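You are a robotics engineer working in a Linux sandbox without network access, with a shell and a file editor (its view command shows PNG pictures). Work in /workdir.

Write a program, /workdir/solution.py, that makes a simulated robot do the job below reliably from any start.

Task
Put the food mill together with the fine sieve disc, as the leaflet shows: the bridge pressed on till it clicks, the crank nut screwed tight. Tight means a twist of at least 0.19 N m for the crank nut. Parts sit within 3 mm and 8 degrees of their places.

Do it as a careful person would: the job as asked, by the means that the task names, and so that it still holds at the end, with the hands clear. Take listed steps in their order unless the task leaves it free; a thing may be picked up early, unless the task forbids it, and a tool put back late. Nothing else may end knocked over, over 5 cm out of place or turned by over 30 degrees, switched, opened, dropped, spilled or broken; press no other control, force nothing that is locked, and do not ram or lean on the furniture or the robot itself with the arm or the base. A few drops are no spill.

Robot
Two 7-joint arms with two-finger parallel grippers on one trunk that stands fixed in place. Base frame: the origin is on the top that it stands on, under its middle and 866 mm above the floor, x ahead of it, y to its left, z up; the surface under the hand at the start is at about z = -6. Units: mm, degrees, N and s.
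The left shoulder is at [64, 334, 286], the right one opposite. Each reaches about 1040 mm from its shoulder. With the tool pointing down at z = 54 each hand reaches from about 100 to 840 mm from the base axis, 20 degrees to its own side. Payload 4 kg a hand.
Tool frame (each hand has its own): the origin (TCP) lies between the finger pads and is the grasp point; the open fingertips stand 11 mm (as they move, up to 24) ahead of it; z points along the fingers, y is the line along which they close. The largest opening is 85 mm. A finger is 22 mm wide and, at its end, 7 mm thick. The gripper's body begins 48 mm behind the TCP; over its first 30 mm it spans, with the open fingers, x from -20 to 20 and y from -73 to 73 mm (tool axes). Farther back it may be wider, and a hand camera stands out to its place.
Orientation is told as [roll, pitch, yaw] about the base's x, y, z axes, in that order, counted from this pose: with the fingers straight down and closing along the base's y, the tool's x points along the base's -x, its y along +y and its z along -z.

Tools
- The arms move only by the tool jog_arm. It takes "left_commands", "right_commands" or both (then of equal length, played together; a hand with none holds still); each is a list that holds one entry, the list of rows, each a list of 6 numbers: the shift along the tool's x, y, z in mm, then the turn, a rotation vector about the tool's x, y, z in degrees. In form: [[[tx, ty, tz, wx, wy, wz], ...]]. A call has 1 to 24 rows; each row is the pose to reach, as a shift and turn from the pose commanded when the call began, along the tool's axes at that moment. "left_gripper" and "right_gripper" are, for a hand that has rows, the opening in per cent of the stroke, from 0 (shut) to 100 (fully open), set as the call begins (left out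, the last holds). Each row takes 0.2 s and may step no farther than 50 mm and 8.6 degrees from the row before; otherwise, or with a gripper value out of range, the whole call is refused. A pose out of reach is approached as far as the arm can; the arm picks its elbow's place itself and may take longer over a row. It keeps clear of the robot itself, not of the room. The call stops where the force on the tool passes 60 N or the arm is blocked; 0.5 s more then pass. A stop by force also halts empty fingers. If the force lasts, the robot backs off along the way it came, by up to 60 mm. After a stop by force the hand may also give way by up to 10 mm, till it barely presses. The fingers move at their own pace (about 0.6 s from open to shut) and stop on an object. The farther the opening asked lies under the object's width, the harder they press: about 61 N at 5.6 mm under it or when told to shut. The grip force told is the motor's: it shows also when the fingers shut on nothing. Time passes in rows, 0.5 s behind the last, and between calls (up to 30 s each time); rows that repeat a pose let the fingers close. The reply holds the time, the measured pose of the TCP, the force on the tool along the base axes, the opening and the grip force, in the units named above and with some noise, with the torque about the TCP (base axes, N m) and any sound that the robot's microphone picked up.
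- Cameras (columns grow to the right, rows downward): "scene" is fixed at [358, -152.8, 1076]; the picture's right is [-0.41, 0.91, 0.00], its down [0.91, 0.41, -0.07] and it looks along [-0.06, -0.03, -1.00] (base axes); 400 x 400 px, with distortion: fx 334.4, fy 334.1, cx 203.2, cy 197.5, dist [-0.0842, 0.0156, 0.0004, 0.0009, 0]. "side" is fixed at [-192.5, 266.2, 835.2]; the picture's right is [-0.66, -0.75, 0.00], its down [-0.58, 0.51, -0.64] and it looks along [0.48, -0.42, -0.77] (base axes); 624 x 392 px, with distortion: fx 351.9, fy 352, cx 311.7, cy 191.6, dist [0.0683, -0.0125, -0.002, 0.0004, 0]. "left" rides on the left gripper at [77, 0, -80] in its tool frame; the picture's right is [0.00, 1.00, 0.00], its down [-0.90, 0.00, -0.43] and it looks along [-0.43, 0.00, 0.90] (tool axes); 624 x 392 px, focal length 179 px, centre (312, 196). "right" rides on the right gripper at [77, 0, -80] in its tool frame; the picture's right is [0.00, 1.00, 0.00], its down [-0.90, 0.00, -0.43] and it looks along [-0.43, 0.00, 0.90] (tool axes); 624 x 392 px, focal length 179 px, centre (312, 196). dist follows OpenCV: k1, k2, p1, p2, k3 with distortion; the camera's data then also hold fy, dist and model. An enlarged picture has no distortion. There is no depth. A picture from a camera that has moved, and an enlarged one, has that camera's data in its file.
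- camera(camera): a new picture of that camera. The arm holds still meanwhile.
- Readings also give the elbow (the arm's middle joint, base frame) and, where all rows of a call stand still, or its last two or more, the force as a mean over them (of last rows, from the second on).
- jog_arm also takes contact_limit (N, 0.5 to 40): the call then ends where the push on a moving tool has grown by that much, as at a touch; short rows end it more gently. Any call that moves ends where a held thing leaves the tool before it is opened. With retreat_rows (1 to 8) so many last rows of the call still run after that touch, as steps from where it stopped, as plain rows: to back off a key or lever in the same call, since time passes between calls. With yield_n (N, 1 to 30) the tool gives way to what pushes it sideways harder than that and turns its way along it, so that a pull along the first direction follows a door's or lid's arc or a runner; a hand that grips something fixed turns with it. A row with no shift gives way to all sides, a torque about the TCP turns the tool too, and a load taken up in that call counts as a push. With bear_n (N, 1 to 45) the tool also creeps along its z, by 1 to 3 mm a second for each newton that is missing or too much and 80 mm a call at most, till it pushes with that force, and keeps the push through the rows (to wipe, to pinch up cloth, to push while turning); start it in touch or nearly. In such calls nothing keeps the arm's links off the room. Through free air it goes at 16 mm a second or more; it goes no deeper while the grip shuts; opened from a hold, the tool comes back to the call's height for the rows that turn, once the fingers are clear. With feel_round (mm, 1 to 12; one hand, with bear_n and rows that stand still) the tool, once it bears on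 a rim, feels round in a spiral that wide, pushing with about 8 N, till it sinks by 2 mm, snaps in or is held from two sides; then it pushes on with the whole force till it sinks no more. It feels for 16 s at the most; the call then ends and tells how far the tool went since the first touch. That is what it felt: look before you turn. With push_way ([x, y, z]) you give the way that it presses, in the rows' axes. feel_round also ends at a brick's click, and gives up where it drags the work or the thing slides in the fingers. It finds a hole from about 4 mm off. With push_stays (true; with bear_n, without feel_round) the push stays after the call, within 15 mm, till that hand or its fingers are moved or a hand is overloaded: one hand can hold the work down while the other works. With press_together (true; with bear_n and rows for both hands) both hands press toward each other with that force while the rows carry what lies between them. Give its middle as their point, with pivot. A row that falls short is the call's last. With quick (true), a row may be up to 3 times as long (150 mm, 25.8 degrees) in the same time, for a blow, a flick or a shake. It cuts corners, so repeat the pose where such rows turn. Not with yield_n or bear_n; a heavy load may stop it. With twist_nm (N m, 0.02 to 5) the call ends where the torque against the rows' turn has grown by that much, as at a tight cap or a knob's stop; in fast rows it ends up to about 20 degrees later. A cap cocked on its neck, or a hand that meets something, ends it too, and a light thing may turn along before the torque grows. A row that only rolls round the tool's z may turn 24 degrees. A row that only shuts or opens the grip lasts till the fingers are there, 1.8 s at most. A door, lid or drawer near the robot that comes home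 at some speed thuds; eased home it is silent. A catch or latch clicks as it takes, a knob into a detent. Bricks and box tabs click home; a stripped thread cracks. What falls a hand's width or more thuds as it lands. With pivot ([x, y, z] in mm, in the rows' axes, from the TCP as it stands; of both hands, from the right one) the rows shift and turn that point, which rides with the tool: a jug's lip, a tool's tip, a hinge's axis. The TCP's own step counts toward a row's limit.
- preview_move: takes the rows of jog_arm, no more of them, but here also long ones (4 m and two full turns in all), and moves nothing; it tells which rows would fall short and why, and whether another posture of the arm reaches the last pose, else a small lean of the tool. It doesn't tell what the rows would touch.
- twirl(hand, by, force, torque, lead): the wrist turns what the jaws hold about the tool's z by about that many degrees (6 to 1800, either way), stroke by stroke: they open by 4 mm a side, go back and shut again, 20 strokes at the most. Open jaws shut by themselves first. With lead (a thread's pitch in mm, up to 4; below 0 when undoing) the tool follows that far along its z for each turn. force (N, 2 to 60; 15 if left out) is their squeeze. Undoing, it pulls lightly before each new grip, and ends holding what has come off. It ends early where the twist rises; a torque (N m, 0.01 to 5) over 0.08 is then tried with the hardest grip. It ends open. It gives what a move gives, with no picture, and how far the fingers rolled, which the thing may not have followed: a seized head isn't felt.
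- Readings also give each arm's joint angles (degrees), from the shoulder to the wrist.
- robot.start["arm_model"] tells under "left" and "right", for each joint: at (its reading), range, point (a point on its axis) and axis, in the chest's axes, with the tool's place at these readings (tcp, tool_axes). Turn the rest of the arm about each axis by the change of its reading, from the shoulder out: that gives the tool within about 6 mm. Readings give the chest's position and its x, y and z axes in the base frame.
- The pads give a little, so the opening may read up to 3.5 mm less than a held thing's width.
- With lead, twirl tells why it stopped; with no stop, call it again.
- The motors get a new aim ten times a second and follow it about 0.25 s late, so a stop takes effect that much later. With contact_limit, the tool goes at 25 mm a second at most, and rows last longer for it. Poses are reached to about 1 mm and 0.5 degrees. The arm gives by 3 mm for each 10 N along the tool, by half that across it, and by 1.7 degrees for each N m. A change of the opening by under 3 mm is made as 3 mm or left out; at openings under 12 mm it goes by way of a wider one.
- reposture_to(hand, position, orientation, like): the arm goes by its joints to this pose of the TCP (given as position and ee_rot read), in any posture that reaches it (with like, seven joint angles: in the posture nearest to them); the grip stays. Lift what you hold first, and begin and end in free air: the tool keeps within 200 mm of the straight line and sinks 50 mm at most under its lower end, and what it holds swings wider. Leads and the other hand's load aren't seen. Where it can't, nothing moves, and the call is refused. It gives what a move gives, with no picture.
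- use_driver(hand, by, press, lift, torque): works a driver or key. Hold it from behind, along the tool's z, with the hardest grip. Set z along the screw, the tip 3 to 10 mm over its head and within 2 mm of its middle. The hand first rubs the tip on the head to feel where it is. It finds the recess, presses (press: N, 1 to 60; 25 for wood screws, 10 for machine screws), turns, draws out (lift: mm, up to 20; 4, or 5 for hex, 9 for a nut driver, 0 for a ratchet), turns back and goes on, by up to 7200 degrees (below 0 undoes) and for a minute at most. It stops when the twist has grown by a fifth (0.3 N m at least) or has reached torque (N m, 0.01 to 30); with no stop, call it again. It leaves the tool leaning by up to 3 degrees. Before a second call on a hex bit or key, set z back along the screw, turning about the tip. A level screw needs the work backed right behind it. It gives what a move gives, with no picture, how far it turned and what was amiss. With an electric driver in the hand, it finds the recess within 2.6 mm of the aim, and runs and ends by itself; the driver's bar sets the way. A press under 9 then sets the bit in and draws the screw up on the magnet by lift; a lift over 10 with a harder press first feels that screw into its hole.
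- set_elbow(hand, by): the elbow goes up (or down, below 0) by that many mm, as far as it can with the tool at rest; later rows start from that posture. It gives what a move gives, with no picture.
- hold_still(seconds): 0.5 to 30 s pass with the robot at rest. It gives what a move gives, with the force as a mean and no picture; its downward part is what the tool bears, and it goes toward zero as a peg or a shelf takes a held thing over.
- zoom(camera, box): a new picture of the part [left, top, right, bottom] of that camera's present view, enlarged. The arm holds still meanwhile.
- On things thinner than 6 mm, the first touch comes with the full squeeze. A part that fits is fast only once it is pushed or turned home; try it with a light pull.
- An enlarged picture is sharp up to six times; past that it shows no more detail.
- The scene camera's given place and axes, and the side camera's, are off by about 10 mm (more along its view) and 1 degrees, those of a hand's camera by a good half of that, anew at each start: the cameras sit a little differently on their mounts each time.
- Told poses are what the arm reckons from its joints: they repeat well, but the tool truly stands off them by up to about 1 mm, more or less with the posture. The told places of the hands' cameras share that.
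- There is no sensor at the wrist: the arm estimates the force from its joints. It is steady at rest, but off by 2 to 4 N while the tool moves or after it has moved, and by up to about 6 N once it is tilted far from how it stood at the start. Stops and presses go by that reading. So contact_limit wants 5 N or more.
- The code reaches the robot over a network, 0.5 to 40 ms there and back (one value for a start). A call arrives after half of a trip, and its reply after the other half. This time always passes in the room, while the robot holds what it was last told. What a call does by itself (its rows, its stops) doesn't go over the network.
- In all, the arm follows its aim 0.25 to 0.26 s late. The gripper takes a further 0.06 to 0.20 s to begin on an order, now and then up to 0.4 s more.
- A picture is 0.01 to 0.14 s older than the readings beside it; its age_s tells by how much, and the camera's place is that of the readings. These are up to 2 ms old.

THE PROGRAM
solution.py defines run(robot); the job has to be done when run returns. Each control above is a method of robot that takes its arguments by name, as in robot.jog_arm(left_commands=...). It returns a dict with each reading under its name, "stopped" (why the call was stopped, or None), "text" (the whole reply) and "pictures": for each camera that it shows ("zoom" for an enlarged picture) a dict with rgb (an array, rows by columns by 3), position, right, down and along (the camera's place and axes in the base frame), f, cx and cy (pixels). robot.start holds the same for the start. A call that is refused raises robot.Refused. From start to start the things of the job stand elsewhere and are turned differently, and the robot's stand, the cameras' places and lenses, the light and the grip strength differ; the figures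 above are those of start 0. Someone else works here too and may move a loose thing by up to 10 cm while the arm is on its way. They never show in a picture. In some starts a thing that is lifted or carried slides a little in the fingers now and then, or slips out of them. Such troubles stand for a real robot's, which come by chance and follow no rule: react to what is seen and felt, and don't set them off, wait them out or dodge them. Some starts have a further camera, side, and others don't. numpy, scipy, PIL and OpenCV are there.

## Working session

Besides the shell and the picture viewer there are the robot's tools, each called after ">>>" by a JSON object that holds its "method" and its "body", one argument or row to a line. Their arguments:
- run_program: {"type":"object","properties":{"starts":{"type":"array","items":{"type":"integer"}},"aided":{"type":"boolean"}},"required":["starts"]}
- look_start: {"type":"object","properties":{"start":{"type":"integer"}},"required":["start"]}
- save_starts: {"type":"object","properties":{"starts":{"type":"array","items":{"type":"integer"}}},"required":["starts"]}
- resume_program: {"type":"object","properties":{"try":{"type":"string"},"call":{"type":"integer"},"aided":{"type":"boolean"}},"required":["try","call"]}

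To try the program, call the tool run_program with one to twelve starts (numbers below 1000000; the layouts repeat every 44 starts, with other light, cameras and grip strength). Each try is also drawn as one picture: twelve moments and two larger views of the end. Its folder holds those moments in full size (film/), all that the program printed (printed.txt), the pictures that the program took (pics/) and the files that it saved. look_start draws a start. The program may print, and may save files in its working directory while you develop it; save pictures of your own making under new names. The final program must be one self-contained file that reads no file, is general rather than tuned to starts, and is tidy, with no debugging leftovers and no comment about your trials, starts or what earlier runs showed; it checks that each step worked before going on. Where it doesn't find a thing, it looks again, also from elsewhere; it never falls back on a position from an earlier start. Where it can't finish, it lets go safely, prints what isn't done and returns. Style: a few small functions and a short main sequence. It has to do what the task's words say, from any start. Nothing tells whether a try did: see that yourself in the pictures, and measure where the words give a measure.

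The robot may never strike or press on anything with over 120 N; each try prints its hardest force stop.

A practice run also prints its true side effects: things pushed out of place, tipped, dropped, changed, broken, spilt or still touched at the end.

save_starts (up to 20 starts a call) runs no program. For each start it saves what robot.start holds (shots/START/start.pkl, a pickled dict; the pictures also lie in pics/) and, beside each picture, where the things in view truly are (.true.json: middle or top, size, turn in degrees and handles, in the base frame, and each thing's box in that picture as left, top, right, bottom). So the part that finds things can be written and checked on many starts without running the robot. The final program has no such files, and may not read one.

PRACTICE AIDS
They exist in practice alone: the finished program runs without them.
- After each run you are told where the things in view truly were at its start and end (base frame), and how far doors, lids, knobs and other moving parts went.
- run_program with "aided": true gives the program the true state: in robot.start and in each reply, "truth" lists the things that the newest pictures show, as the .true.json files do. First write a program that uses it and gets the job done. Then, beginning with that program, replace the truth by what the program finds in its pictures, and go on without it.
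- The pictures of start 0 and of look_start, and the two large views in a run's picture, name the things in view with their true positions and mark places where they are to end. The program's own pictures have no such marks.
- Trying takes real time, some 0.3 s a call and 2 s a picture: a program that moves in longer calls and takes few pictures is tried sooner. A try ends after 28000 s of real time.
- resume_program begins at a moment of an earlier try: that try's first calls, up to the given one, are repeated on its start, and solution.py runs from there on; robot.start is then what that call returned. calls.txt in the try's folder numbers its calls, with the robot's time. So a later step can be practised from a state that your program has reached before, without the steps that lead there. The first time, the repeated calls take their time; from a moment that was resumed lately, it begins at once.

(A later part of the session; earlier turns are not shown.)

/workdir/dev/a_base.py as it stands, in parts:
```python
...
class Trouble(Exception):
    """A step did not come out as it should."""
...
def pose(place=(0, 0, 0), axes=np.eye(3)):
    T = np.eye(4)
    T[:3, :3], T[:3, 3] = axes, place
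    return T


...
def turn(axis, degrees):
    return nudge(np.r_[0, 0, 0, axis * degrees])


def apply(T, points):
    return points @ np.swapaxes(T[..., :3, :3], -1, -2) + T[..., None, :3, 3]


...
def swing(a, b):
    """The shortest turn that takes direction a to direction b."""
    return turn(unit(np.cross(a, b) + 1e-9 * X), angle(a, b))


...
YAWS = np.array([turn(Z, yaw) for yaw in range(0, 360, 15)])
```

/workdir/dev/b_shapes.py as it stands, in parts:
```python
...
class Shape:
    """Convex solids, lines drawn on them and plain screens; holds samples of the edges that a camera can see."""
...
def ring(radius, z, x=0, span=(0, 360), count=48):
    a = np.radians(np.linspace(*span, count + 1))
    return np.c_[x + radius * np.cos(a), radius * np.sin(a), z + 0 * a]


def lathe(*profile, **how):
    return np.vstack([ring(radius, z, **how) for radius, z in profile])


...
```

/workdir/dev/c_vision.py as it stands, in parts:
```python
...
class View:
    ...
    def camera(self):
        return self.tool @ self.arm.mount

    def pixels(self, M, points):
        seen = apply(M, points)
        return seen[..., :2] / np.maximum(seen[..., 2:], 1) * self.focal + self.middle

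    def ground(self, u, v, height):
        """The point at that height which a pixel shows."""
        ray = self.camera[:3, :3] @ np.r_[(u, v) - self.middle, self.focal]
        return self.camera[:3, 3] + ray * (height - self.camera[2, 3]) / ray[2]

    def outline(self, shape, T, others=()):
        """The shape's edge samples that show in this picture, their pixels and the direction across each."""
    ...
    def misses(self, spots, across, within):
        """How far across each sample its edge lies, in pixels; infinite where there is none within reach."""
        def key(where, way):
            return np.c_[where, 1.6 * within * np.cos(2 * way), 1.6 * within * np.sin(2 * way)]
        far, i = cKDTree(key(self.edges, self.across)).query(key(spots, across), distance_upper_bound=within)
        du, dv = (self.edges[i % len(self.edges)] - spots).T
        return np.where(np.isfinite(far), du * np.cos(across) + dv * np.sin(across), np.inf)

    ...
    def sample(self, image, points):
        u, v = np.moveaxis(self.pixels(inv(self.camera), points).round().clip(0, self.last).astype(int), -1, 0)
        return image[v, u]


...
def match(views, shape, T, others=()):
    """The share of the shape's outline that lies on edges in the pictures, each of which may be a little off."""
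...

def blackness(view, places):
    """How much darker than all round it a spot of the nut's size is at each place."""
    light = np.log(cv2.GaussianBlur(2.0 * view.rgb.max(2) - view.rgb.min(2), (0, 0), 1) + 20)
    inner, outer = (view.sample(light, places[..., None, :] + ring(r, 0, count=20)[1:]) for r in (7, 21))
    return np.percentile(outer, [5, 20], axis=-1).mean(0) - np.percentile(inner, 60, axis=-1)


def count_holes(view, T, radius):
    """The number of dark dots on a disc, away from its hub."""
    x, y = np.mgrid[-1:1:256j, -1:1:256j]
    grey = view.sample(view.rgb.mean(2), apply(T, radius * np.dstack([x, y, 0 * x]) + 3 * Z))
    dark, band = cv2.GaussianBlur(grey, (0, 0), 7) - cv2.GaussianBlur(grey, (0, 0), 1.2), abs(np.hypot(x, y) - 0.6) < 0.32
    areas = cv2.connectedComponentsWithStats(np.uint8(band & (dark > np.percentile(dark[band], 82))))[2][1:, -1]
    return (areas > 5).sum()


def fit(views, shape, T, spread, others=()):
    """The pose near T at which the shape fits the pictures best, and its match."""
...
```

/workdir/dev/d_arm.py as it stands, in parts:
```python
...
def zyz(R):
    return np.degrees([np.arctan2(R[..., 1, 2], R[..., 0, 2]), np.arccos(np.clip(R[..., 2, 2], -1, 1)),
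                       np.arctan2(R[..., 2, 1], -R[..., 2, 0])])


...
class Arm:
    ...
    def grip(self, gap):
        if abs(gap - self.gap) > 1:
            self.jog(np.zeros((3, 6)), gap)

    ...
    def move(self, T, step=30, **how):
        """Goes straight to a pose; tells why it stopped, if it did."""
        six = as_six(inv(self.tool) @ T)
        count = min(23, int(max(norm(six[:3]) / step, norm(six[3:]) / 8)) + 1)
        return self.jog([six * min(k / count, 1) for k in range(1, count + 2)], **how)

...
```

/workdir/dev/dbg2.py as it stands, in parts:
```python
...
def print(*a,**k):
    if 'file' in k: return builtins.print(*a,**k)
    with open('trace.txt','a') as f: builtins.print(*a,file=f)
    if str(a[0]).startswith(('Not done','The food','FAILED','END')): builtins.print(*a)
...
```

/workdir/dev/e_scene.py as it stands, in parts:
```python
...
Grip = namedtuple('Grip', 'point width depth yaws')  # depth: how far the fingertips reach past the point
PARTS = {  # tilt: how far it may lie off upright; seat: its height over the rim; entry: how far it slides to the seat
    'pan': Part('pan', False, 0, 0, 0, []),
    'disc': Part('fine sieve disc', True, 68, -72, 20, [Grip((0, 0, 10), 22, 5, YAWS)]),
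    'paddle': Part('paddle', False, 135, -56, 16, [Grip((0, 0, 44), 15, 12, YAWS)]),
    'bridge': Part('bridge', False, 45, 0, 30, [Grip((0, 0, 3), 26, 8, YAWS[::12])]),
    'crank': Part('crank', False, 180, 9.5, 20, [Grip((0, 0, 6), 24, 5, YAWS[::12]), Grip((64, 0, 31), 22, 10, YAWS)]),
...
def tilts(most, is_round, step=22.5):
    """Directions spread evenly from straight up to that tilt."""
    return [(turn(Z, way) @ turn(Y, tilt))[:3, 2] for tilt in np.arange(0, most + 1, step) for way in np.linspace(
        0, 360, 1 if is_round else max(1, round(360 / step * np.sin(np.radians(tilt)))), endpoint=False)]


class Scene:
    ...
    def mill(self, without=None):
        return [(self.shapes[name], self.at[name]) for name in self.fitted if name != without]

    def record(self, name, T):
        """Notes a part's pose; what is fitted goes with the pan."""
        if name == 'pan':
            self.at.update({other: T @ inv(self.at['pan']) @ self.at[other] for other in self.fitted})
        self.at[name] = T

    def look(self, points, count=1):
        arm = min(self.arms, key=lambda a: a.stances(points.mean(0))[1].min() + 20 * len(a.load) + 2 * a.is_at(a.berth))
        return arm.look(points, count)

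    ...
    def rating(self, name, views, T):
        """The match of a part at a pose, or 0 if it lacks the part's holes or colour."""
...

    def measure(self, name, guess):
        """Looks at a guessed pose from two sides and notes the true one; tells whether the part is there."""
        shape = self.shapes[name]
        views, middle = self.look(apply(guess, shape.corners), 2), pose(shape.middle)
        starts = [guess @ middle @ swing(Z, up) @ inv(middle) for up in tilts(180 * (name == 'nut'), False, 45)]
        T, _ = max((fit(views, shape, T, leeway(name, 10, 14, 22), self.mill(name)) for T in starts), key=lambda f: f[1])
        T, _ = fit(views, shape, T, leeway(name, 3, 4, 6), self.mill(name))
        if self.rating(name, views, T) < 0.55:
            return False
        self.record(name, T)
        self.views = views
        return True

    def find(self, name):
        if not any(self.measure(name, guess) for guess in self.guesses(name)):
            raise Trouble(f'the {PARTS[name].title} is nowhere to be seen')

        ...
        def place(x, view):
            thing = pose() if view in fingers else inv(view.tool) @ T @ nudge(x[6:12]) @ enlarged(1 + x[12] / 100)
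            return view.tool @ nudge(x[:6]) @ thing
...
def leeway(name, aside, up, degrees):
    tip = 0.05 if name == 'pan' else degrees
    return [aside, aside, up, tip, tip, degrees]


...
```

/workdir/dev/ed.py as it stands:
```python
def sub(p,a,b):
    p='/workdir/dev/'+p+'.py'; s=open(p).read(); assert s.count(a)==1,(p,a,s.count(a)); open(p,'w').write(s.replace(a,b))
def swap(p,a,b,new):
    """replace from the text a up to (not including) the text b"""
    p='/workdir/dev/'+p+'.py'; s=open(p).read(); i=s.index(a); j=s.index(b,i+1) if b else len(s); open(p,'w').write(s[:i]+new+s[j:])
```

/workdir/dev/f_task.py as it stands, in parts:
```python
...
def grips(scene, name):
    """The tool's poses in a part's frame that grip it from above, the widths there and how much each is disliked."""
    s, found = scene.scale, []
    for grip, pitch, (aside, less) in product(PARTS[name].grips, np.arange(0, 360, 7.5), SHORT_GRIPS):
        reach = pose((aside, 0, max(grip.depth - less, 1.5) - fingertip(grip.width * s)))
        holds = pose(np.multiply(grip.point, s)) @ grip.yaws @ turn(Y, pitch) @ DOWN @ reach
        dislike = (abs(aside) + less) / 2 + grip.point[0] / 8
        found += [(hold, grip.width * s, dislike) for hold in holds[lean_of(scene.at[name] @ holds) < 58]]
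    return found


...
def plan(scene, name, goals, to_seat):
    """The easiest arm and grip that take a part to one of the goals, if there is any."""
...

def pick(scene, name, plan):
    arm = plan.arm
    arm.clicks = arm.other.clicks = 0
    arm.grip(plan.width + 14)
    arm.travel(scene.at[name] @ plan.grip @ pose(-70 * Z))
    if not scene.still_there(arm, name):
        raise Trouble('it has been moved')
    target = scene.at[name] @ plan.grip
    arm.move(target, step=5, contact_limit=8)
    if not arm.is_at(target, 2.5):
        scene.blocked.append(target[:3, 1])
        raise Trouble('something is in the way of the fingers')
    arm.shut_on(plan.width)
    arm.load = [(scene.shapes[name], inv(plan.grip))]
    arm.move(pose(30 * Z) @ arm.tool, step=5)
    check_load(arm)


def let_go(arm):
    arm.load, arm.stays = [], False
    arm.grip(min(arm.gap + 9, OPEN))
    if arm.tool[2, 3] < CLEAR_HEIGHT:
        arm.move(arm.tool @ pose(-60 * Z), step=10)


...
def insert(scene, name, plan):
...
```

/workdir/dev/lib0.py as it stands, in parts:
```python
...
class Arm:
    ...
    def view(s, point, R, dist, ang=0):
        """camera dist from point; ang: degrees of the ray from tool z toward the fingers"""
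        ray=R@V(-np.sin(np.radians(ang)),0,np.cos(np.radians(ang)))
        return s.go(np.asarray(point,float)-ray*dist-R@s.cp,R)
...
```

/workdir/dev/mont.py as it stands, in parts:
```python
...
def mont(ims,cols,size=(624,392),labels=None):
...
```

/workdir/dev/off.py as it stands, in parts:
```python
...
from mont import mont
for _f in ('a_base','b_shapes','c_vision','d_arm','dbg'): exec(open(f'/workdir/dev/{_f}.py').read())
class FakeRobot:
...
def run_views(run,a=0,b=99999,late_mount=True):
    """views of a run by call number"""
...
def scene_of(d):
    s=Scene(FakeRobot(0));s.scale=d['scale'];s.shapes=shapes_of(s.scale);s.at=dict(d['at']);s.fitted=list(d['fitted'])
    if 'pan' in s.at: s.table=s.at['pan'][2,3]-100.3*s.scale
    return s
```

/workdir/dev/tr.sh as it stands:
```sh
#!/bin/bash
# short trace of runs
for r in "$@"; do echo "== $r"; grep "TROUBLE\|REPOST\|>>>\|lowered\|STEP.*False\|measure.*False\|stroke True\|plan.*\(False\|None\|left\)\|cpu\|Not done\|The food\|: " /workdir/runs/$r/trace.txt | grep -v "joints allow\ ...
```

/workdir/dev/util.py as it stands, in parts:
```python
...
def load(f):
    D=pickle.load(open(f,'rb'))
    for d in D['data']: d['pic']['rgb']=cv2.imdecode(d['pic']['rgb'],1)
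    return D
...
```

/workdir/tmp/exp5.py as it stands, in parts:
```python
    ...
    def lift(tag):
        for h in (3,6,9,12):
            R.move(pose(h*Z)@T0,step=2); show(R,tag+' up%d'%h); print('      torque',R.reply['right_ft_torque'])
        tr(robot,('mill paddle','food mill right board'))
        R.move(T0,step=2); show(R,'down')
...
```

>>> {"method": "resume_program", "body": {
  "try": "028_start39",
  "call": 151,
  "aided": true
}}

```text
start 39: the program ran to its end; ended at 340 s after 28 calls; force stops 0; side effects: fm paddle is still touched; picture: runs/029_start39/film.png
truly, at the start (base frame, mm): food mill pan middle [299.0, 91.0, 51.0], turned 93.0 degrees; fine sieve disc middle [222.0, 306.0, 25.0], turned 133.0 degrees; mill paddle middle [241.0, -122.0, 59.0], turned -76.0 degrees; mill crank middle [269.0, -247.0, 39.0], turned -96.0 degrees; mill bridge middle [368.0, -198.0, 24.0], turned -96.0 degrees; crank nut middle [118.0, -192.0, 9.0], turned 120.0 degrees; nutcracker lever middle [668.0, 199.0, 215.0], turned to -0.0 degrees (shut 0.0, open 62.0); food mill leaflet middle [549.0, -74.0, 130.0], turned -96.0 degrees; food mill right board middle [281.0, -188.0, 18.0], turned -96.0 degrees; citrus press lever middle [700.0, 447.0, 335.0], turned to -0.0 degrees (shut 0.0, open 65.0); nutcracker middle [636.0, 203.0, 36.0], turned -96.0 degrees; food mill left board middle [339.0, 353.0, 3.0], turned -96.0 degrees; hazelnut cup middle [211.0, -389.0, 35.0], turned -126.0 degrees; coarse sieve disc middle [403.0, 399.0, 25.0], turned -96.0 degrees
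truly, at the end (base frame, mm): food mill pan middle [299.0, 91.0, 51.0], turned 93.0 degrees; fine sieve disc middle [256.0, 89.0, 39.0], turned -122.0 degrees; mill paddle middle [241.0, -120.0, 64.0], turned -76.0 degrees; mill crank middle [271.0, -245.0, 39.0], turned -98.0 degrees; mill bridge middle [368.0, -193.0, 24.0], turned -95.0 degrees; crank nut middle [117.0, -192.0, 9.0], turned 118.0 degrees; food mill right board middle [282.0, -186.0, 18.0], turned -95.0 degrees; hazelnut cup middle [211.0, -389.0, 35.0], turned -126.0 degrees; food mill leaflet middle [549.0, -74.0, 130.0], turned -96.0 degrees; juice glass middle [300.0, 551.0, 40.0], turned 84.0 degrees; coarse sieve disc middle [403.0, 399.0, 25.0], turned -96.0 degrees; raclette pan middle [336.0, 749.0, 8.0], turned -6.0 degrees; raclette pan middle [433.0, 739.0, 8.0], turned -6.0 degrees; raclette pan middle [238.0, 760.0, 8.0], turned -6.0 degrees; oat cup middle [194.0, -548.0, 35.0], turned -126.0 degrees; food mill left board middle [339.0, 353.0, 3.0], turned -96.0 degrees
truly, parts that move: nutcracker lever turns from 0 (shut) to 62 (open) degrees: -0 at the start, -0 to -0 on the way, -0 at the end; citrus press lever turns from 0 (shut) to 65 (open) degrees: -0 at the start, -0 to -0 on the way, -0 at the end; oat flaker crank turns from 0 (shut) to 360 (open) degrees: 0 at the start, 0 to 0 on the way, 0 at the end
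END
```

```bash
cd /workdir && cut -c1-170 runs/029*/trace.txt; W=200 bash dev/tr.sh 028_start51; grep -a "stroke\|STEP" runs/028_start51/trace.txt | cut -c1-420
```

```text
   start r 312.6 [ 229.9 -122.5   82.2] [2.1, 1.3, 163.9] w 14.1 83.1 F [ 1.2 -1.1  1.2]
   a up3 r 313.8 [ 230.2 -122.3   82.7] [1.9, 1.3, 163.9] w 14.1 83.3 F [ 3.8  0.5 -6.5]
      torque [0.02, 0.59, -0.04]
   a up6 r 315.1 [ 230.1 -121.4   87.9] [1.8, 0.8, 163.7] w 14.1 83.1 F [ 1.2  1.1 -8.5]
      torque [0.28, 0.55, -0.15]
   a up9 r 316.3 [ 229.4 -122.4   91.5] [2.0, 1.2, 164.0] w 14.1 82.5 F [  2.5   2.  -10. ]
      torque [0.17, 0.81, -0.22]
   a up12 r 317.5 [ 229.7 -122.5   96.7] [2.5, 1.9, 163.8] w 14.1 82.7 F [ 3.2  1.1 -8.6]
      torque [0.32, 0.91, -0.15]
      TR ('addle', [241.0, -121.0, 78.0], -76.0, 3) ('board', [281.0, -186.0, 28.0], -95.0, 3)
   down r 319.9 [ 230.1 -122.8   84.9] [2.8, 2.3, 164.2] w 14.1 82.4 F [ 2.6 -0.2 -2.4]
   twist20 r 321.2 [ 230.5 -123.6   83.7] [1.8, 2.5, 143.6] w 14.1 82.7 F [ 2.  -3.   5.3]
      torque [-0.34, 0.02, 0.06]
      TR ('addle', [242.0, -126.0, 65.0], -97.0, 2) ('board', [282.0, -187.0, 18.0], -94.0, 0)
   twist-20 r 323.1 [ 230.  -122.6   84.9] [2.2, 1.1, -176.1] w 14.1 82.7 F [ 1.  -1.7 11.3]
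      torque [-0.54, -0.17, -0.08]
      TR ('addle', [240.0, -117.0, 66.0], -56.0, 2) ('board', [282.0, -186.0, 18.0], -95.0, 0)
   twist0 r 324.5 [ 229.9 -122.5   83.2] [2.2, 1.5, 164.0] w 14.1 83.1 F [ 3.  -4.9 15.5]
      torque [-0.41, 0.12, -0.01]
      TR ('addle', [241.0, -120.0, 65.0], -76.0, 2) ('board', [282.0, -186.0, 18.0], -95.0, 0)
   b up3 r 325.7 [ 230.1 -122.9   83.2] [1.8, 1.0, 163.7] w 14.1 82.7 F [ 3.1 -3.   9.2]
      torque [-0.22, 0.11, -0.01]
   b up6 r 327.0 [ 230.1 -121.5   85. ] [2.1, 0.5, 164.1] w 14.1 82.7 F [ 4.2 -1.4 -0.3]
      torque [-0.18, 0.25, -0.01]
   b up9 r 328.5 [ 229.8 -121.9   91.3] [2.3, 1.1, 164.0] w 14.1 82.6 F [ 1.8  0.4 -0.2]
      torque [-0.07, 0.28, -0.07]
   b up12 r 329.7 [ 229.1 -123.2   94.1] [1.9, 1.2, 164.0] w 14.1 83.3 F [ 2.9 -0.8  0.5]
      torque [0.15, 0.46, -0.06]
      TR ('addle', [241.0, -121.0, 75.0], -76.0, 2) ('board', [281.0, -185.0, 18.0], -95.0, 0)
   down r 331.6 [ 229.3 -122.    82.9] [1.9, 1.5, 164.1] w 14.1 83.1 F [1.1 2.2 1.7]
   press r 333.4 [ 229.  -121.7   81.7] [2.0, 2.0, 164.0] w 14.1 82.5 F [ 1.8  1.3 -0.4]
   c up3 r 334.5 [ 229.  -121.6   84.5] [2.1, 2.2, 164.0] w 14.1 83.2 F [ 1.8 -0.4  0.3]
      torque [0.16, 0.33, -0.02]
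   c up6 r 335.6 [ 228.7 -121.7   87.8] [2.1, 2.2, 164.0] w 14.1 83.2 F [ 0.5 -2.  -1.7]
      torque [0.34, 0.07, -0.06]
   c up9 r 336.7 [ 230.2 -121.6   91.2] [1.9, 1.7, 164.0] w 14.1 82.1 F [ 1.9  0.7 -0.9]
      torque [-0.08, 0.25, -0.12]
   c up12 r 337.9 [ 228.8 -122.    93.1] [2.1, 2.2, 164.0] w 14.1 83.0 F [3.2 0.6 0. ]
      torque [0.01, 0.42, -0.12]
      TR ('addle', [241.0, -120.0, 75.0], -76.0, 3) ('board', [282.0, -186.0, 18.0], -95.0, 0)
   down r 339.8 [ 229.1 -121.7   82.3] [2.1, 2.2, 164.0] w 14.1 82.4 F [ 2.9  1.4 -0.2]
END
cpu 0
== 028_start51
[  158 #79] plan disc True ('left', array([-5.4,  0. , 29.8]), 'lean 15/15', '[418.6 116.1  23. ] up[0. 0.] h-87.6')
[  200 #102] lowered 1.2 off [ 0.2  0.6  1.2  0.1 -0.2 -0. ] F [ 0.  -1.3  1.7]
[  242 #118] plan paddle True ('left', array([ 0.,  0., 54.]), 'lean 21/0', '[418.  116.4  38.1] up[0. 0.] h0.0')
[  284 #142] lowered 0.9 off [-0.1 -0.4  0.9  0.1  0.2  0.2] F [ 1.2 -0.4  0.8]
[  371 #183] lowered 1.9 off [-1.   1.   1.9  0.9  0.1 -0. ] F [-0.5 -0.1  2.6]
   >>> [  406 #202] jog_arm 25 heard: snap
[  478 #236] lowered 0.5 off [-0.1 -0.7  0.5 -0.  -0.1  0. ] F [ 0.6 -0.5  6.8]
[  504 #253] measure nut False [-0.26, -0.26]
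[  522 #259] measure nut False [-0.45, -0.49]
[  544 #266] measure nut False [0.18, -0.15]
[  594 #279] measure nut False [0.33, 0.63]
[  622 #287] measure nut False [-0.29, -0.0]
[  638 #293] measure nut False [-0.02, -0.11]
[  654 #299] measure nut False [-1.38, -1.3]
[  672 #305] measure nut False [-0.03, -0.05]
[  745 #347] plan nut True None
[  756 #350] plan nut False None
[  756 #350] plan nut False None
[  756 #350] plan nut False None
[  756 #350] plan nut False None
[  756 #350] plan nut False None
[  756 #350] TROUBLE no hand can take it as it lies ['_run_code', '<module>', 'run', 'run', 'attempt', 'put_on', 'choose']
put on the crank nut: no hand can take it as it lies
[  766 #356] plan nut True None
[  778 #359] plan nut False None
[  778 #359] plan nut False None
[  778 #359] plan nut False None
[  778 #359] plan nut False None
[  778 #359] plan nut False None
[  778 #359] TROUBLE no hand can take it as it lies ['_run_code', '<module>', 'run', 'run', 'attempt', 'put_on', 'choose']
put on the crank nut: no hand can take it as it lies
[  796 #367] plan nut True None
[  806 #370] plan nut False None
[  806 #370] plan nut False None
[  806 #370] plan nut False None
[  806 #370] plan nut False None
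[  806 #370] plan nut False None
[  806 #370] TROUBLE no hand can take it as it lies ['_run_code', '<module>', 'run', 'run', 'attempt', 'put_on', 'choose']
put on the crank nut: no hand can take it as it lies
[  815 #376] plan nut True None
[  825 #379] plan nut False None
[  825 #379] plan nut False None
[  825 #379] plan nut False None
[  825 #379] plan nut False None
[  825 #379] plan nut False None
[  825 #379] TROUBLE no hand can take it as it lies ['_run_code', '<module>', 'run', 'run', 'attempt', 'put_on', 'choose']
put on the crank nut: no hand can take it as it lies
[  837 #386] plan nut True None
[  848 #389] plan nut False ('left', array([13. ,  0. , 23.9]), 'lean 37/53', '[ 256.  -116.8    2.1] up[ 0. -0.] h45.0')
[  904 #416] plan nut True ('left', array([ 0. , -0. , 25.9]), 'lean 2/0', '[416.9 116.9 117.3] up[0. 0.] h-87.5')
[  944 #437] lowered 1.1 off [-0.8 -0.2  1.1 -0.1 -0.1 -0.1] F [ 0.6 -1.7  1.5]
UNDO:  [-0.143, -0.308, -0.29, -0.289, -0.296, -0.278, -0.265, -0.266, -0.223, -0.277, -0.241, -0.198, -0.162, -0.192]
The food mill is put together.
cpu 270
[  136 #73] STEP find the pan True
[  215 #112] STEP put in the fine sieve disc True
[  299 #152] STEP put in the paddle True
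[  386 #194] STEP put on the bridge True
[  410 #203] STEP press the bridge till it clicks True
[  493 #247] STEP put on the crank True
[  958 #447] STEP put on the crank nut True
[ 1018 #479] stroke inf 0 105:0.023 75:0.023 45:0.017 15:0.029 -15:0.029 -45:0.011 -75:0.017 -105:0.035 -135:0.023  [415.2 115.7 138.5] [-0.7  1.4  0. ]
[ 1042 #493] stroke inf 0 105:0.017 75:0.023 45:0.017 15:0.011 -15:-0.001 -45:0.023 -75:0.041 -105:0.035 -135:0.029  [414.5 115.6 139.3] [-0.9  0.9  4.5]
[ 1065 #507] stroke inf 0 105:-0.002 75:0.011 45:0.022 15:0.023 -15:0.023 -45:0.017 -75:0.011 -106:0.005 -135:0.011  [416.1 115.3 139.5] [-0.9 -0.3  2.7]
[ 1090 #521] stroke inf 0 105:0.011 75:-0.013 45:0.011 15:0.017 -15:0.017 -45:0.011 -75:0.023 -105:-0.001 -135:0.030  [415.2 115.7 139. ] [-1.1  1.7  0.8]
[ 1114 #536] stroke inf 0 105:-0.000 75:-0.001 45:-0.000 15:0.023 -15:0.012 -45:0.017 -75:0.011 -105:0.023 -135:0.005  [414.6 115.8 139. ] [-0.8  1.5 -0.1]
[ 1139 #551] stroke inf 0 105:0.011 75:0.005 45:0.018 15:-0.001 -15:0.024 -45:0.011 -75:0.018 -105:0.011 -135:0.011  [414.9 116.1 138.9] [-0.9  2.1  0.4]
[ 1164 #566] stroke inf 0 105:0.011 75:0.005 45:0.011 15:0.017 -15:-0.007 -45:-0.001 -75:0.011 -105:0.011 -135:0.023  [414.9 115.4 138.2] [-0.2  1.5  1.1]
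[ 1188 #580] stroke inf 0 105:0.011 75:0.011 45:0.011 15:0.005 -15:0.005 -45:-0.001 -75:-0.007 -105:-0.007 -135:-0.013  [415.6 116.2 139.9] [0.3 0.9 0.5]
[ 1208 #593] stroke 162 42 105:-0.001 75:0.006 45:-0.001 15:0.005 -15:0.273 -21:0.307 -27:0.351 -19 [415.  115.8 139.2] [-0.3  0.7  0.7]
[ 1228 #617] stroke inf 156 -25:0.105 -31:0.068 -37:0.098 -43:0.122 -49:0.177 -55:0.189 -61:0.188 -67:0.189 -73:0.212 -79:0.206 -85:0.188 -91:0.190 -97:0.165 -103:0.209 -109:0.215 -115:0.310 -121:0.321 -127:0.334 -133:0.346 -139:0.347  [412.4 116.1 139.2] [-5.3 -0.5  0.2]
[ 1249 #633] stroke 60 216 129:0.149 124:0.211 117:0.235 111:0.229 105:0.216 100:0.204 94:0.239 87:0.295 81:0.271 75:0.354 83 [415.  115.5 139.7] [-1.   0.5  2.3]
[ 1257 #641] stroke 18 234 77:0.247 71:0.321 66:0.352 73 [415.4 115.3 139.7] [-1.4  2.3  0.8]
[ 1266 #650] stroke 24 258 67:0.199 62:0.326 55:0.324 49:0.372 57 [415.2 115.7 138.6] [-1.9  1.4 -0.1]
[ 1290 #666] STEP screw the crank nut tight True
[ 1332 #685] STEP turn the crank away from the handle True
[ 1432 #748] STEP undo test True
[ 1446 #755] STEP take the hands away True
```

```bash
cd /workdir && python3 - <<'E'
import glob,re
for f in sorted(glob.glob('runs/02[5-8]*/log.txt')):
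    L=open(f).read().split('\n');o=[]
    for i,l in enumerate(L):
        m=re.search(r"'(left|right)_gripper': 0.0",l)
        if m and i+1<len(L) and 'jog' in L[i+1] and 'zoom' in L[i+2]:
            s=m.group(1);F=lambda l:eval(re.search(s+r'_contact_force: (\[.*?\])',l).group(1))[2]
            try:o.append((F(L[i-4]),F(l),F(L[i+1])))
            except Exception as e: pass
    print(f,o)
E
grep -a -A60 "STEP put on the crank True" runs/028_start51/trace.txt | grep -a "nut" | grep -av "plan\|no hand" | cut -c1-200; ls runs/028_start51/ov*nut*
```

```text
runs/025_start44/log.txt [(-0.6, -0.5, -0.8), (-0.3, -0.1, -1.3), (-0.5, 0.0, -2.5), (0.6, -0.2, -2.0), (0.2, 1.6, -1.1), (0.1, 0.1, -2.0)]
runs/025_start48/log.txt []
runs/025_start51/log.txt []
runs/025_start57/log.txt []
runs/027_start44/log.txt [(-0.8, -0.1, -1.2), (0.0, 0.5, -1.4), (-0.3, -0.2, -2.4), (-0.5, 1.0, -0.7), (-0.1, 0.5, -0.2)]
runs/027_start48/log.txt [(1.0, 0.3, -1.7), (-0.5, -0.4, -2.0), (-0.8, 0.0, -0.6), (-1.5, 1.3, -2.0)]
runs/027_start51/log.txt []
runs/027_start57/log.txt [(0.6, 0.2, -2.9), (0.4, 0.1, -3.5), (0.5, 0.8, -3.8), (0.1, 2.5, -2.3), (-1.0, -0.7, -3.5)]
runs/028_start37/log.txt [(-0.8, -0.7, -3.5), (-2.1, -1.2, -3.4)]
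runs/028_start39/log.txt [(-0.7, 2.3, -2.5), (0.7, 0.8, -1.4), (-1.6, 1.2, -8.8)]
runs/028_start48/log.txt [(-0.2, 1.0, -1.5), (-0.3, -0.6, -2.4)]
runs/028_start51/log.txt [(-0.5, 5.9, -2.4), (-0.6, 0.8, -2.1), (0.5, 1.3, -0.1), (0.0, 1.8, -0.6), (1.5, 6.8, 1.3), (-0.1, 1.2, 1.2)]
[  493 #247] sightings nut 10 45 [[211, -106, 2], [594, 19, 2], [304, -521, 2], [31, -376, 2], [421, -231, 2], [336, -177, 2], [329, -314, 2], [325, -231, 2]]
   fit [  504 #253] measure nut 0.60 [ 192.9 -102.7   10.8] up[ 0.99  0.1  -0.09] h-104.2 d [-0.   0.   0.   0.1  0.1 -0.9]
[  504 #253] measure nut False [-0.26, -0.26]
   fit [  522 #259] measure nut 0.17 [575.1  12.   -2.9] up[0.38 0.78 0.5 ] h-6.9 d [-2.   1.4 -0.7 -3.9 -1.3  5. ]
[  522 #259] measure nut False [-0.45, -0.49]
   fit [  544 #266] measure nut 0.52 [ 306.  -509.8   12.3] up[ 0.1  -0.99 -0.02] h5.7 d [ 0.1  1.2 -0.   0.  -0.6  3.3]
[  544 #266] measure nut False [0.18, -0.15]
   fit [  594 #279] measure nut 0.21 [  24.3 -370.8    7.2] up[ 0.   -0.94 -0.35] h3.8 d [ 0.9 -2.3 -0.1  0.8  0.1  5. ]
[  594 #279] measure nut False [0.33, 0.63]
   fit [  622 #287] measure nut 0.38 [ 431.6 -222.2    9.6] up[ 0.03  0.99 -0.16] h-4.6 d [1.7 2.4 3.5 0.9 0.6 5.9]
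[  622 #287] measure nut False [-0.29, -0.0]
   fit [  638 #293] measure nut 0.51 [ 343.6 -191.7    9.4] up[0.03 0.99 0.11] h-2.5 d [-0.   0.1 -0.   0.  -0.   4.5]
[  638 #293] measure nut False [-0.02, -0.11]
   fit [  654 #299] measure nut 0.37 [ 342.  -323.6    2. ] up[-0.99  0.13  0.07] h-89.5 d [ 0.3 -2.6  0.  -1.7 -0.1 -5.4]
[  654 #299] measure nut False [-1.38, -1.3]
   fit [  672 #305] measure nut 0.38 [ 336.9 -236.7    9.1] up[-0.   -1.   -0.09] h2.2 d [ 3.   2.3  0.2 -1.   0.3 -5.3]
[  672 #305] measure nut False [-0.03, -0.05]
[  731 #340] sightings nut 10 180 [[209, -106, 2], [110, -363, 2], [25, -288, 2], [35, -378, 2], [333, -311, 2], [100, -295, 2], [299, -84, 2], [106, 303, 2]]
   fit [  745 #347] measure nut 0.72 [ 209.9 -100.8    9.3] up[-1.   -0.09 -0.  ] h95.5 d [ 0.1 -0.   0.   0.   0.   2.5]
[  745 #347] measure nut True [0.52, 0.7]
   fit [  766 #356] measure nut 0.72 [ 209.9 -101.1   11. ] up[-1.   -0.09  0.  ] h-84.3 d [ 0.1 -0.1  0.  -0.2  0.1 -5.2]
[  766 #356] measure nut True [0.41, 0.12]
   fit [  796 #367] measure nut 0.76 [ 209.9 -101.1    9.7] up[-1.   -0.09 -0.01] h-93.7 d [ 0.   0.   0.   0.   0.  -0.4]
[  796 #367] measure nut True [0.4, 0.34]
   fit [  815 #376] measure nut 0.75 [ 209.8 -100.8    9.5] up[-1.   -0.09 -0.  ] h-85.3 d [-0.   0.  -0.   0.   0.  -2.4]
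[  815 #376] measure nut True [0.52, 0.38]
   fit [  837 #386] measure nut 0.78 [ 209.7 -100.8    9.1] up[-1.   -0.09  0.  ] h-69.7 d [-0.2 -0.   0.  -0.1  0.   2.3]
[  837 #386] measure nut True [0.46, 0.62]
runs/028_start51/ov253_measure_nut.jpg
runs/028_start51/ov259_measure_nut.jpg
runs/028_start51/ov266_measure_nut.jpg
runs/028_start51/ov279_measure_nut.jpg
runs/028_start51/ov287_measure_nut.jpg
runs/028_start51/ov293_measure_nut.jpg
runs/028_start51/ov299_measure_nut.jpg
runs/028_start51/ov305_measure_nut.jpg
runs/028_start51/ov347_measure_nut.jpg
runs/028_start51/ov356_measure_nut.jpg
runs/028_start51/ov367_measure_nut.jpg
runs/028_start51/ov376_measure_nut.jpg
runs/028_start51/ov386_measure_nut.jpg
runs/028_start51/ov396_still_there_nut.jpg
runs/028_start51/ov401_check_load_nut.jpg
runs/028_start51/ov416_measure_nut.jpg
runs/028_start51/ov420_still_there_nut.jpg
runs/028_start51/ov425_check_load_nut.jpg
runs/028_start51/ov430_check_load_nut.jpg
runs/028_start51/ov432_check_load_nut.jpg
runs/028_start51/ov447_review_nut.jpg
runs/028_start51/ov453_review_nut.jpg
runs/028_start51/ov467_still_there_nut.jpg
runs/028_start51/ov666_review_nut.jpg
runs/028_start51/ov671_still_there_nut.jpg
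runs/028_start51/ov685_review_nut.jpg
runs/028_start51/ov692_review_nut.jpg
runs/028_start51/ov696_still_there_nut.jpg
runs/028_start51/ov711_review_nut.jpg
runs/028_start51/ov727_still_there_nut.jpg
```

```bash
cd /workdir && cat dev/mont.py; python3 - <<'E'
import cv2,numpy as np
r='runs/028_start51/'
im=[cv2.imread(r+f) for f in ('ov253_measure_nut.jpg','ov347_measure_nut.jpg','ov386_measure_nut.jpg')]
im.append(np.hstack([cv2.imread(r+f) for f in ('ov396_still_there_nut.jpg','ov401_check_load_nut.jpg')]))
cv2.imwrite('tmp/a.png',cv2.resize(np.vstack(im),None,fx=.75,fy=.75,interpolation=cv2.INTER_AREA))
E
```

```text
#!/usr/bin/env python3
"""mont.py out cols files... : montage"""
import sys,cv2,numpy as np,os
def mont(ims,cols,size=(624,392),labels=None):
    out=[]
    for k,i in enumerate(ims):
        s=min(size[0]/i.shape[1],size[1]/i.shape[0]); j=cv2.resize(i,None,fx=s,fy=s,interpolation=cv2.INTER_AREA) if abs(s-1)>1e-3 else i
        c=np.zeros((size[1],size[0],3),np.uint8); j=j[:size[1],:size[0]]; c[:j.shape[0],:j.shape[1]]=j
        if labels: cv2.putText(c,labels[k],(3,14),0,0.45,(0,255,255),1,cv2.LINE_AA)
        out.append(c)
    while len(out)%cols: out.append(out[0]*0)
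    return np.vstack([np.hstack(out[i:i+cols]) for i in range(0,len(out),cols)])
if __name__=='__main__':
    ims=[cv2.imread(f) for f in sys.argv[3:]]
    if os.environ.get('FLIP'): ims=[i[::-1,::-1].copy() for i in ims]
    sc=float(os.environ.get('SC',1))
    cv2.imwrite(sys.argv[1],mont(ims,int(sys.argv[2]),(int(624*sc),int(392*sc)),[os.path.basename(f)[:-4] for f in sys.argv[3:]]))
```

View /workdir/tmp/a.png

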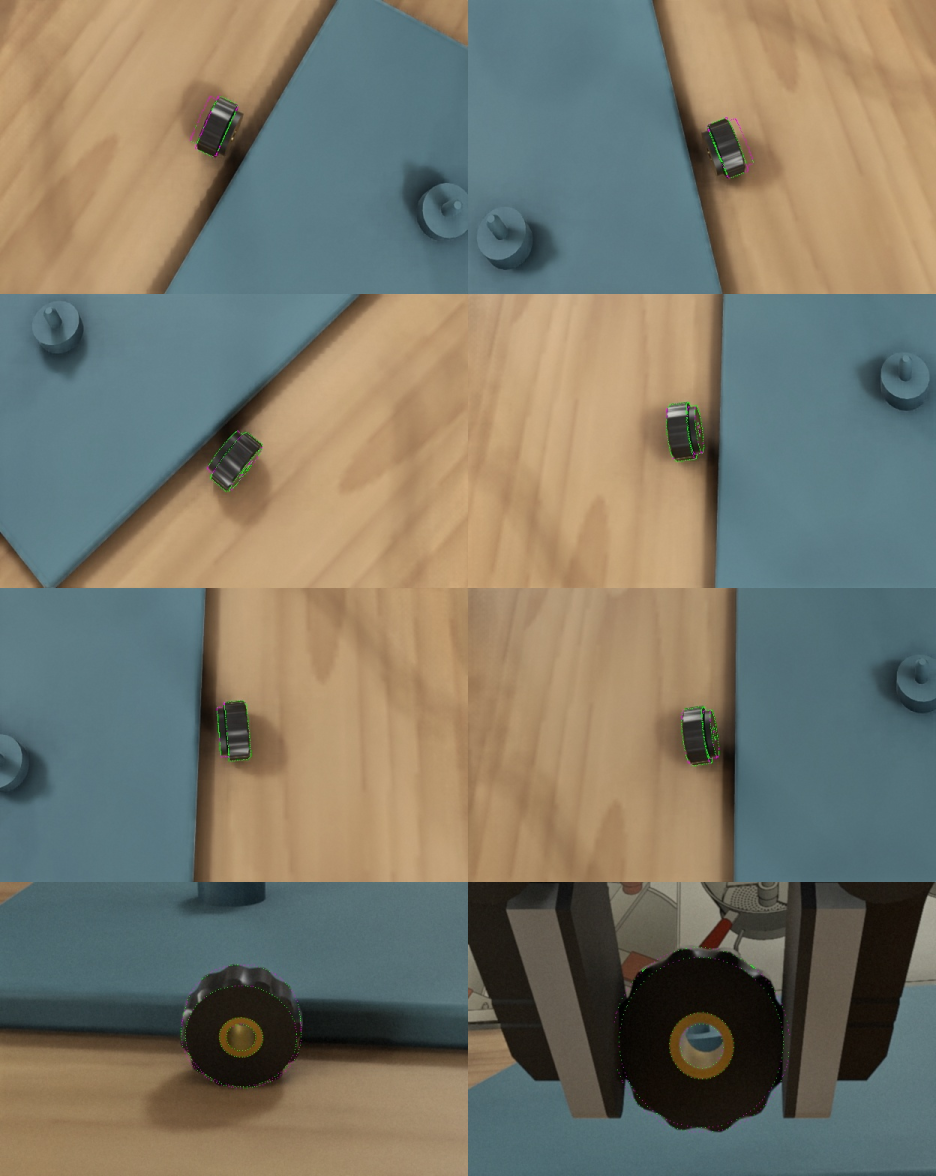

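```bash
cd /workdir && cat > tmp/x.py <<'E'
import sys; sys.path.insert(0,'dev')
from ed import *
sub('f_task','''def pick(scene''','''def lift(arm, idle):
    """Lifts the load a little; if that takes more than its weight, it is stuck and is twisted free first."""
    start, held = arm.tool, arm.load[0][1]
    for _ in range(4):
        for height in (10, 20, 30):
            arm.move(pose(height * Z) @ start, step=4)
            if idle - arm.force[2] > 5.5:
                break
        else:
            return
        for degrees in (0, 20, -20, 0):
            arm.move(start @ held @ turn(Z, degrees) @ inv(held), step=4)
    let_go(arm)
    raise Trouble('it is stuck')


def pick(scene''')
sub('f_task',"    target = scene.at[name] @ plan.grip\n","    target, idle = scene.at[name] @ plan.grip, arm.force[2]\n")
sub('f_task',"    arm.move(pose(30 * Z) @ arm.tool, step=5)\n","    lift(arm, idle)\n")
sub('f_task',"grip.point[0] / 8","abs(grip.point[0]) / 8")
sub('e_scene',"[Grip((0, 0, 3), 26, 8, YAWS[::12])]","[Grip((x, 0, 3), 26, 8, YAWS[::12]) for x in (0, 55, -55)]")
swap('c_vision','def blackness(','def count_holes(','''def blackness(view, places, T=pose(), ranks=(5, 20)):
    """How much darker than its surroundings a nut that is turned like T looks at each place."""
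    light = np.log(cv2.GaussianBlur(2.0 * view.rgb.max(2) - view.rgb.min(2), (0, 0), 1) + 20)
    inner, outer = (view.sample(light, places[..., None, :] + circle[1:])
                    for circle in (ring(7, 0, count=20) @ T[:3, :3].T, ring(21, 0, count=20)))
    return np.percentile(outer, ranks, axis=-1).mean(0) - np.percentile(inner, 60, axis=-1)


''')
swap('e_scene','    def measure(','    def find(','''    def best_fit(self, views, name, T):
        """The pose of a part near T; the nut, which shows little from afar, is tried every way up."""
        shape, middle = self.shapes[name], pose(self.shapes[name].middle)
        for aside, degrees in ((12, 22), (4, 22), (3, 6)):
            ups = tilts(180 * (name == 'nut' and degrees > 20), False, 45)
            T, _ = max((fit(views, shape, T @ middle @ swing(Z, up) @ inv(middle), leeway(name, aside, aside + 2, degrees),
                            self.mill(name)) for up in ups), key=lambda found: found[1])
        return T

    def measure(self, name, guess):
        """Looks at a guessed pose from two sides and notes the true one; tells whether the part is there."""
        views = self.look(apply(guess, self.shapes[name].corners), 2)
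        T = self.best_fit(views, name, guess)
        if self.rating(name, views, T) < 0.55:
            return False
        self.record(name, T @ turn(Z, 90 - zyz(T)[2]) if PARTS[name].round else T)
        self.views = views
        return True

''')
E
python3 tmp/x.py; cat > tmp/n1.py <<'E'
exec(open('/workdir/dev/off.py').read())
def fits_of(run):
    f=open(f'/workdir/runs/{run}/fits.pkl','rb');L=[]
    try:
        while True: L.append(pickle.load(f))
    except EOFError: return L
for run in sys.argv[1:]:
    for F in fits_of(run):
        if F['by']!='measure' or F['name']!='nut': continue
        V=run_views(run,F['nos'][0],F['nos'][-1]);views=[V[n] for n in F['nos']];sc=scene_of(views[0].d);sh=sc.shapes['nut']
        c=np.mean([v.ground(*v.last/2,sc.table+13) for v in views],0) if F['nos'][-1]==253 else F['T'][:3]@(*sh.middle,1)+(5,-5,0)
        t0=time.time();T=sc.best_fit(views,'nut',pose(c-sh.middle));p=T[:3]@(0,0,8,1)
        print(run,F['nos'],'old %.2f new %.2f'%(F['score'],match(views,sh,T)),p,T[:3,2],*[np.array([blackness(v,p,T,r) for v in views]) for r in ((5,20),(35,))],'%.0fs'%(time.time()-t0),flush=True)
E
(timeout 570 python3 tmp/n1.py 028_start51 > tmp/o1.txt & timeout 570 python3 tmp/n1.py 027_start57 027_start44 >tmp/o2.txt; wait); cat tmp/o1.txt tmp/o2.txt
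```

```text
028_start51 [250, 253] old 0.60 new 0.60 [ 200.78 -101.92    9.93] [ 0.99  0.1  -0.09] [0.63 0.36] [1.07 0.81] 15s
028_start51 [256, 259] old 0.17 new 0.45 [557.68  16.79  -0.04] [-0.9   0.38 -0.19] [-0.56 -0.09] [-0.19  0.04] 17s
028_start51 [262, 266] old 0.52 new 0.50 [ 306.85 -517.62   12.05] [ 0.11 -0.99 -0.03] [ 0.1  -0.08] [0.55 0.39] 19s
028_start51 [269, 279] old 0.21 new 0.31 [  26.98 -392.98   -6.06] [ 0.   -0.97  0.25] [-1.16 -0.86] [-0.09 -0.14] 16s
028_start51 [284, 287] old 0.38 new 0.50 [ 425.03 -214.36   12.5 ] [-0.01 -0.99  0.12] [-0.18  0.01] [-0.07  0.13] 15s
028_start51 [290, 293] old 0.51 new 0.52 [ 343.86 -183.73   10.22] [0.03 0.99 0.11] [-0.13 -0.09] [-0.06 -0.02] 14s
028_start51 [296, 299] old 0.37 new 0.57 [ 347.2  -323.5    -6.65] [ 1.    0.03 -0.  ] [-0.22 -1.34] [-0.14 -0.24] 17s
028_start51 [302, 305] old 0.38 new 0.50 [ 342.58 -245.8    13.16] [0.04 1.   0.09] [-0.11 -0.08] [-0.05 -0.05] 15s
028_start51 [343, 347] old 0.72 new 0.72 [ 201.88 -101.5     9.3 ] [-1.   -0.09 -0.  ] [0.45 0.59] [0.98 1.07] 15s
028_start51 [353, 356] old 0.72 new 0.72 [ 201.98 -101.82   11.1 ] [-1.   -0.09 -0.  ] [0.58 0.37] [1.   0.84] 14s
028_start51 [362, 367] old 0.76 new 0.74 [ 201.96 -101.81    9.64] [-1.   -0.09 -0.01] [0.56 0.24] [1.05 0.8 ] 13s
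028_start51 [373, 376] old 0.75 new 0.76 [ 201.85 -101.53    9.48] [-1.   -0.09 -0.  ] [0.48 0.4 ] [0.88 0.84] 14s
028_start51 [382, 386] old 0.78 new 0.76 [ 201.36 -100.33    6.42] [-1.   -0.08  0.01] [0.26 0.56] [0.73 1.05] 14s
028_start51 [412, 416] old 0.66 new 0.65 [ 256.32 -117.93   16.53] [-0.03  0.02  1.  ] [0.75 0.75] [0.89 0.86] 14sTraceback (most recent call last):
  File "/workdir/tmp/n1.py", line 8, in <module>
    for F in fits_of(run):
             ~~~~~~~^^^^^
  File "/workdir/tmp/n1.py", line 3, in fits_of
    f=open(f'/workdir/runs/{run}/fits.pkl','rb');L=[]
FileNotFoundError: [Errno 2] No such file or directory: '/workdir/runs/027_start57/fits.pkl'
```

```bash
cd /workdir && cat >> dev/off.py <<'E'
def fits_of(run):
    f=open(f'/workdir/runs/{run}/fits.pkl','rb');L=[]
    try:
        while True: L.append(pickle.load(f))
    except EOFError: return L
def crop(view,shape,T,size=312,draw=True,r=1.5):
    c=view.pixels(inv(view.camera)@T,shape.middle[None])[0];h=r*shape.radius*view.focal/norm((T-view.camera)[:3,3]);k=size/2/h
    im=cv2.warpAffine(view.rgb[...,::-1].copy(),np.array([[k,0,size/2-k*c[0]],[0,k,size/2-k*c[1]]]),(size,size),flags=cv2.INTER_CUBIC)
    im=np.uint8(255*(im/255.)**.7)
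    if draw:
        for q in (view.edges-c)*k+size/2: cv2.circle(im,(int(round(q[0])),int(round(q[1]))),0,(255,255,0),-1)
        _,s,a=view.outline(shape,T); m=abs(view.misses(s,a,2.5))<1.5
        for q,o in zip((s-c)*k+size/2,m): cv2.circle(im,(int(round(q[0])),int(round(q[1]))),1,(0,255,0) if o else (255,0,255),-1)
    return im
E
cat > tmp/n2.py <<'E'
exec(open('/workdir/dev/off.py').read())
run='028_start51';F=[f for f in fits_of(run) if f['nos'][-1]==376][0]
V=run_views(run,250,253);V.update(run_views(run,343,347));sc=scene_of(V[250].d)
cv2.imwrite('tmp/a.png',mont([crop(V[n],sc.shapes['nut'],F['T'],draw=d) for d in (0,1) for n in (250,253,343,347)],4,(312,312)))
print([V[n].camera[:3,3] for n in V])
E
python3 tmp/n2.py
```

```text
[array([ 247.95, -169.02,  381.77]), array([230.47,  58.26, 362.6 ]), array([159.23, -54.06, 381.75]), array([ 275.43, -246.96,  366.  ])]
```

View /workdir/tmp/a.png

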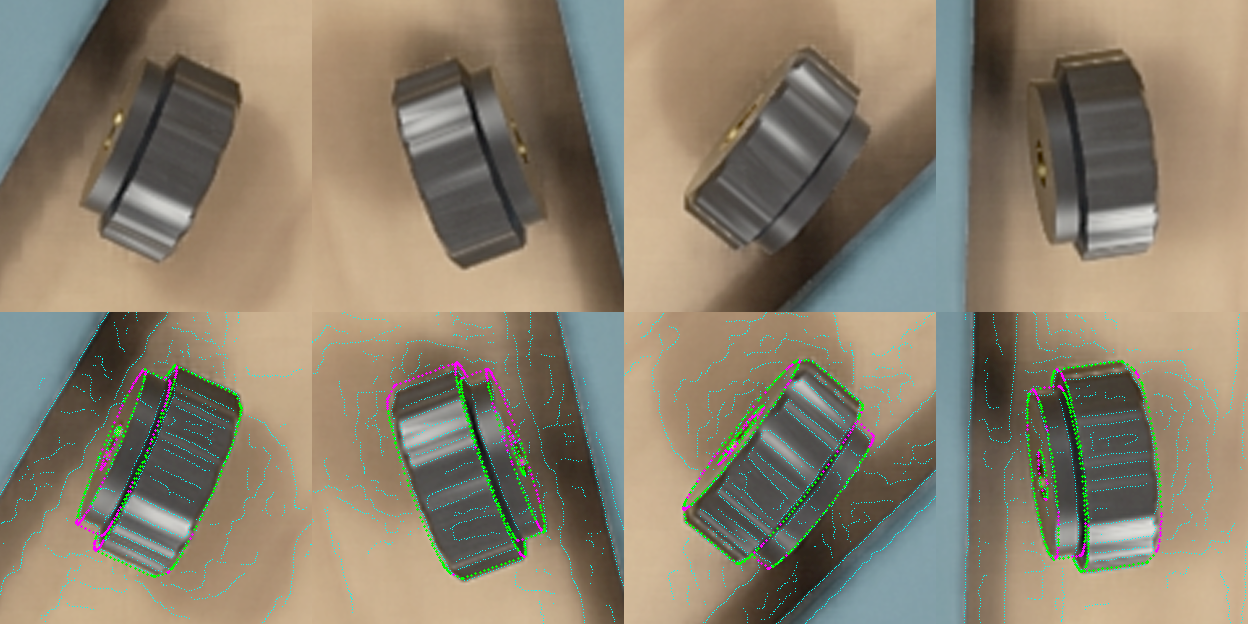

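```bash
cd /workdir && cat > tmp/n3.py <<'E'
exec(open('/workdir/dev/off.py').read())
run='028_start51';F=[f for f in fits_of(run) if f['nos'][-1]==376][0]
V={}
for n in (250,253,343,347,353,356,362,367,373,376,382,386): V.update(run_views(run,n,n))
s=V[250].d['scale']
L=[(ring(4.95, 14), Z), (ring(3.3, 14), Z), (ring(3.3, 0), -Z)]
M={'old':([lathe((13.7, 3.7), (13.7, 12.7), (12.6, 14)), lathe((11.5, 0), (11.5, 3.7))]),
'ch':([lathe((12.6,3.7),(13.7, 4.7), (13.7, 12.9), (12.6, 14)), lathe((11.2, 0), (11.2, 3.7))]),
'b':([lathe((13.8, 4.2), (13.8, 12.9), (12.6, 14)), lathe((11, 0), (11, 4.2))]),
'c':([lathe((11,3.2),(13.8, 4.4), (13.8, 12.9), (12.6, 14)), lathe((11, 0), (11, 3.2))]),
'd':([lathe((13.8, 4.2), (13.8, 13.8)), lathe((11, 0), (11, 4.2))]),
}
P=list(V.values())
for k,so in M.items():
    sh=Shape(so,L,spacing=.6,scale=s);m=pose(sh.middle);o=[]
    for i in range(0,12,2):
        r=[fit(P[i:i+2],sh,fit(P[i:i+2],sh,F['T']@m@turn(X,a)@inv(m),[4,4,4,10,10,10])[0],[2,2,2,4,4,4])[1] for a in (0,180)]
        o.append('%.2f/%.2f'%tuple(r))
    print(k,*o)
E
python3 tmp/n3.py
```

```text
old 0.66/0.60 0.73/0.55 0.71/0.50 0.74/0.49 0.76/0.54 0.76/0.62
ch 0.59/0.69 0.70/0.48 0.72/0.53 0.75/0.54 0.78/0.52 0.78/0.66
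b 0.71/0.63 0.77/0.55 0.75/0.50 0.81/0.46 0.81/0.48 0.80/0.61
c 0.73/0.60 0.75/0.57 0.74/0.47 0.80/0.44 0.82/0.53 0.79/0.64
d 0.63/0.58 0.72/0.56 0.71/0.51 0.72/0.44 0.72/0.50 0.76/0.57
```

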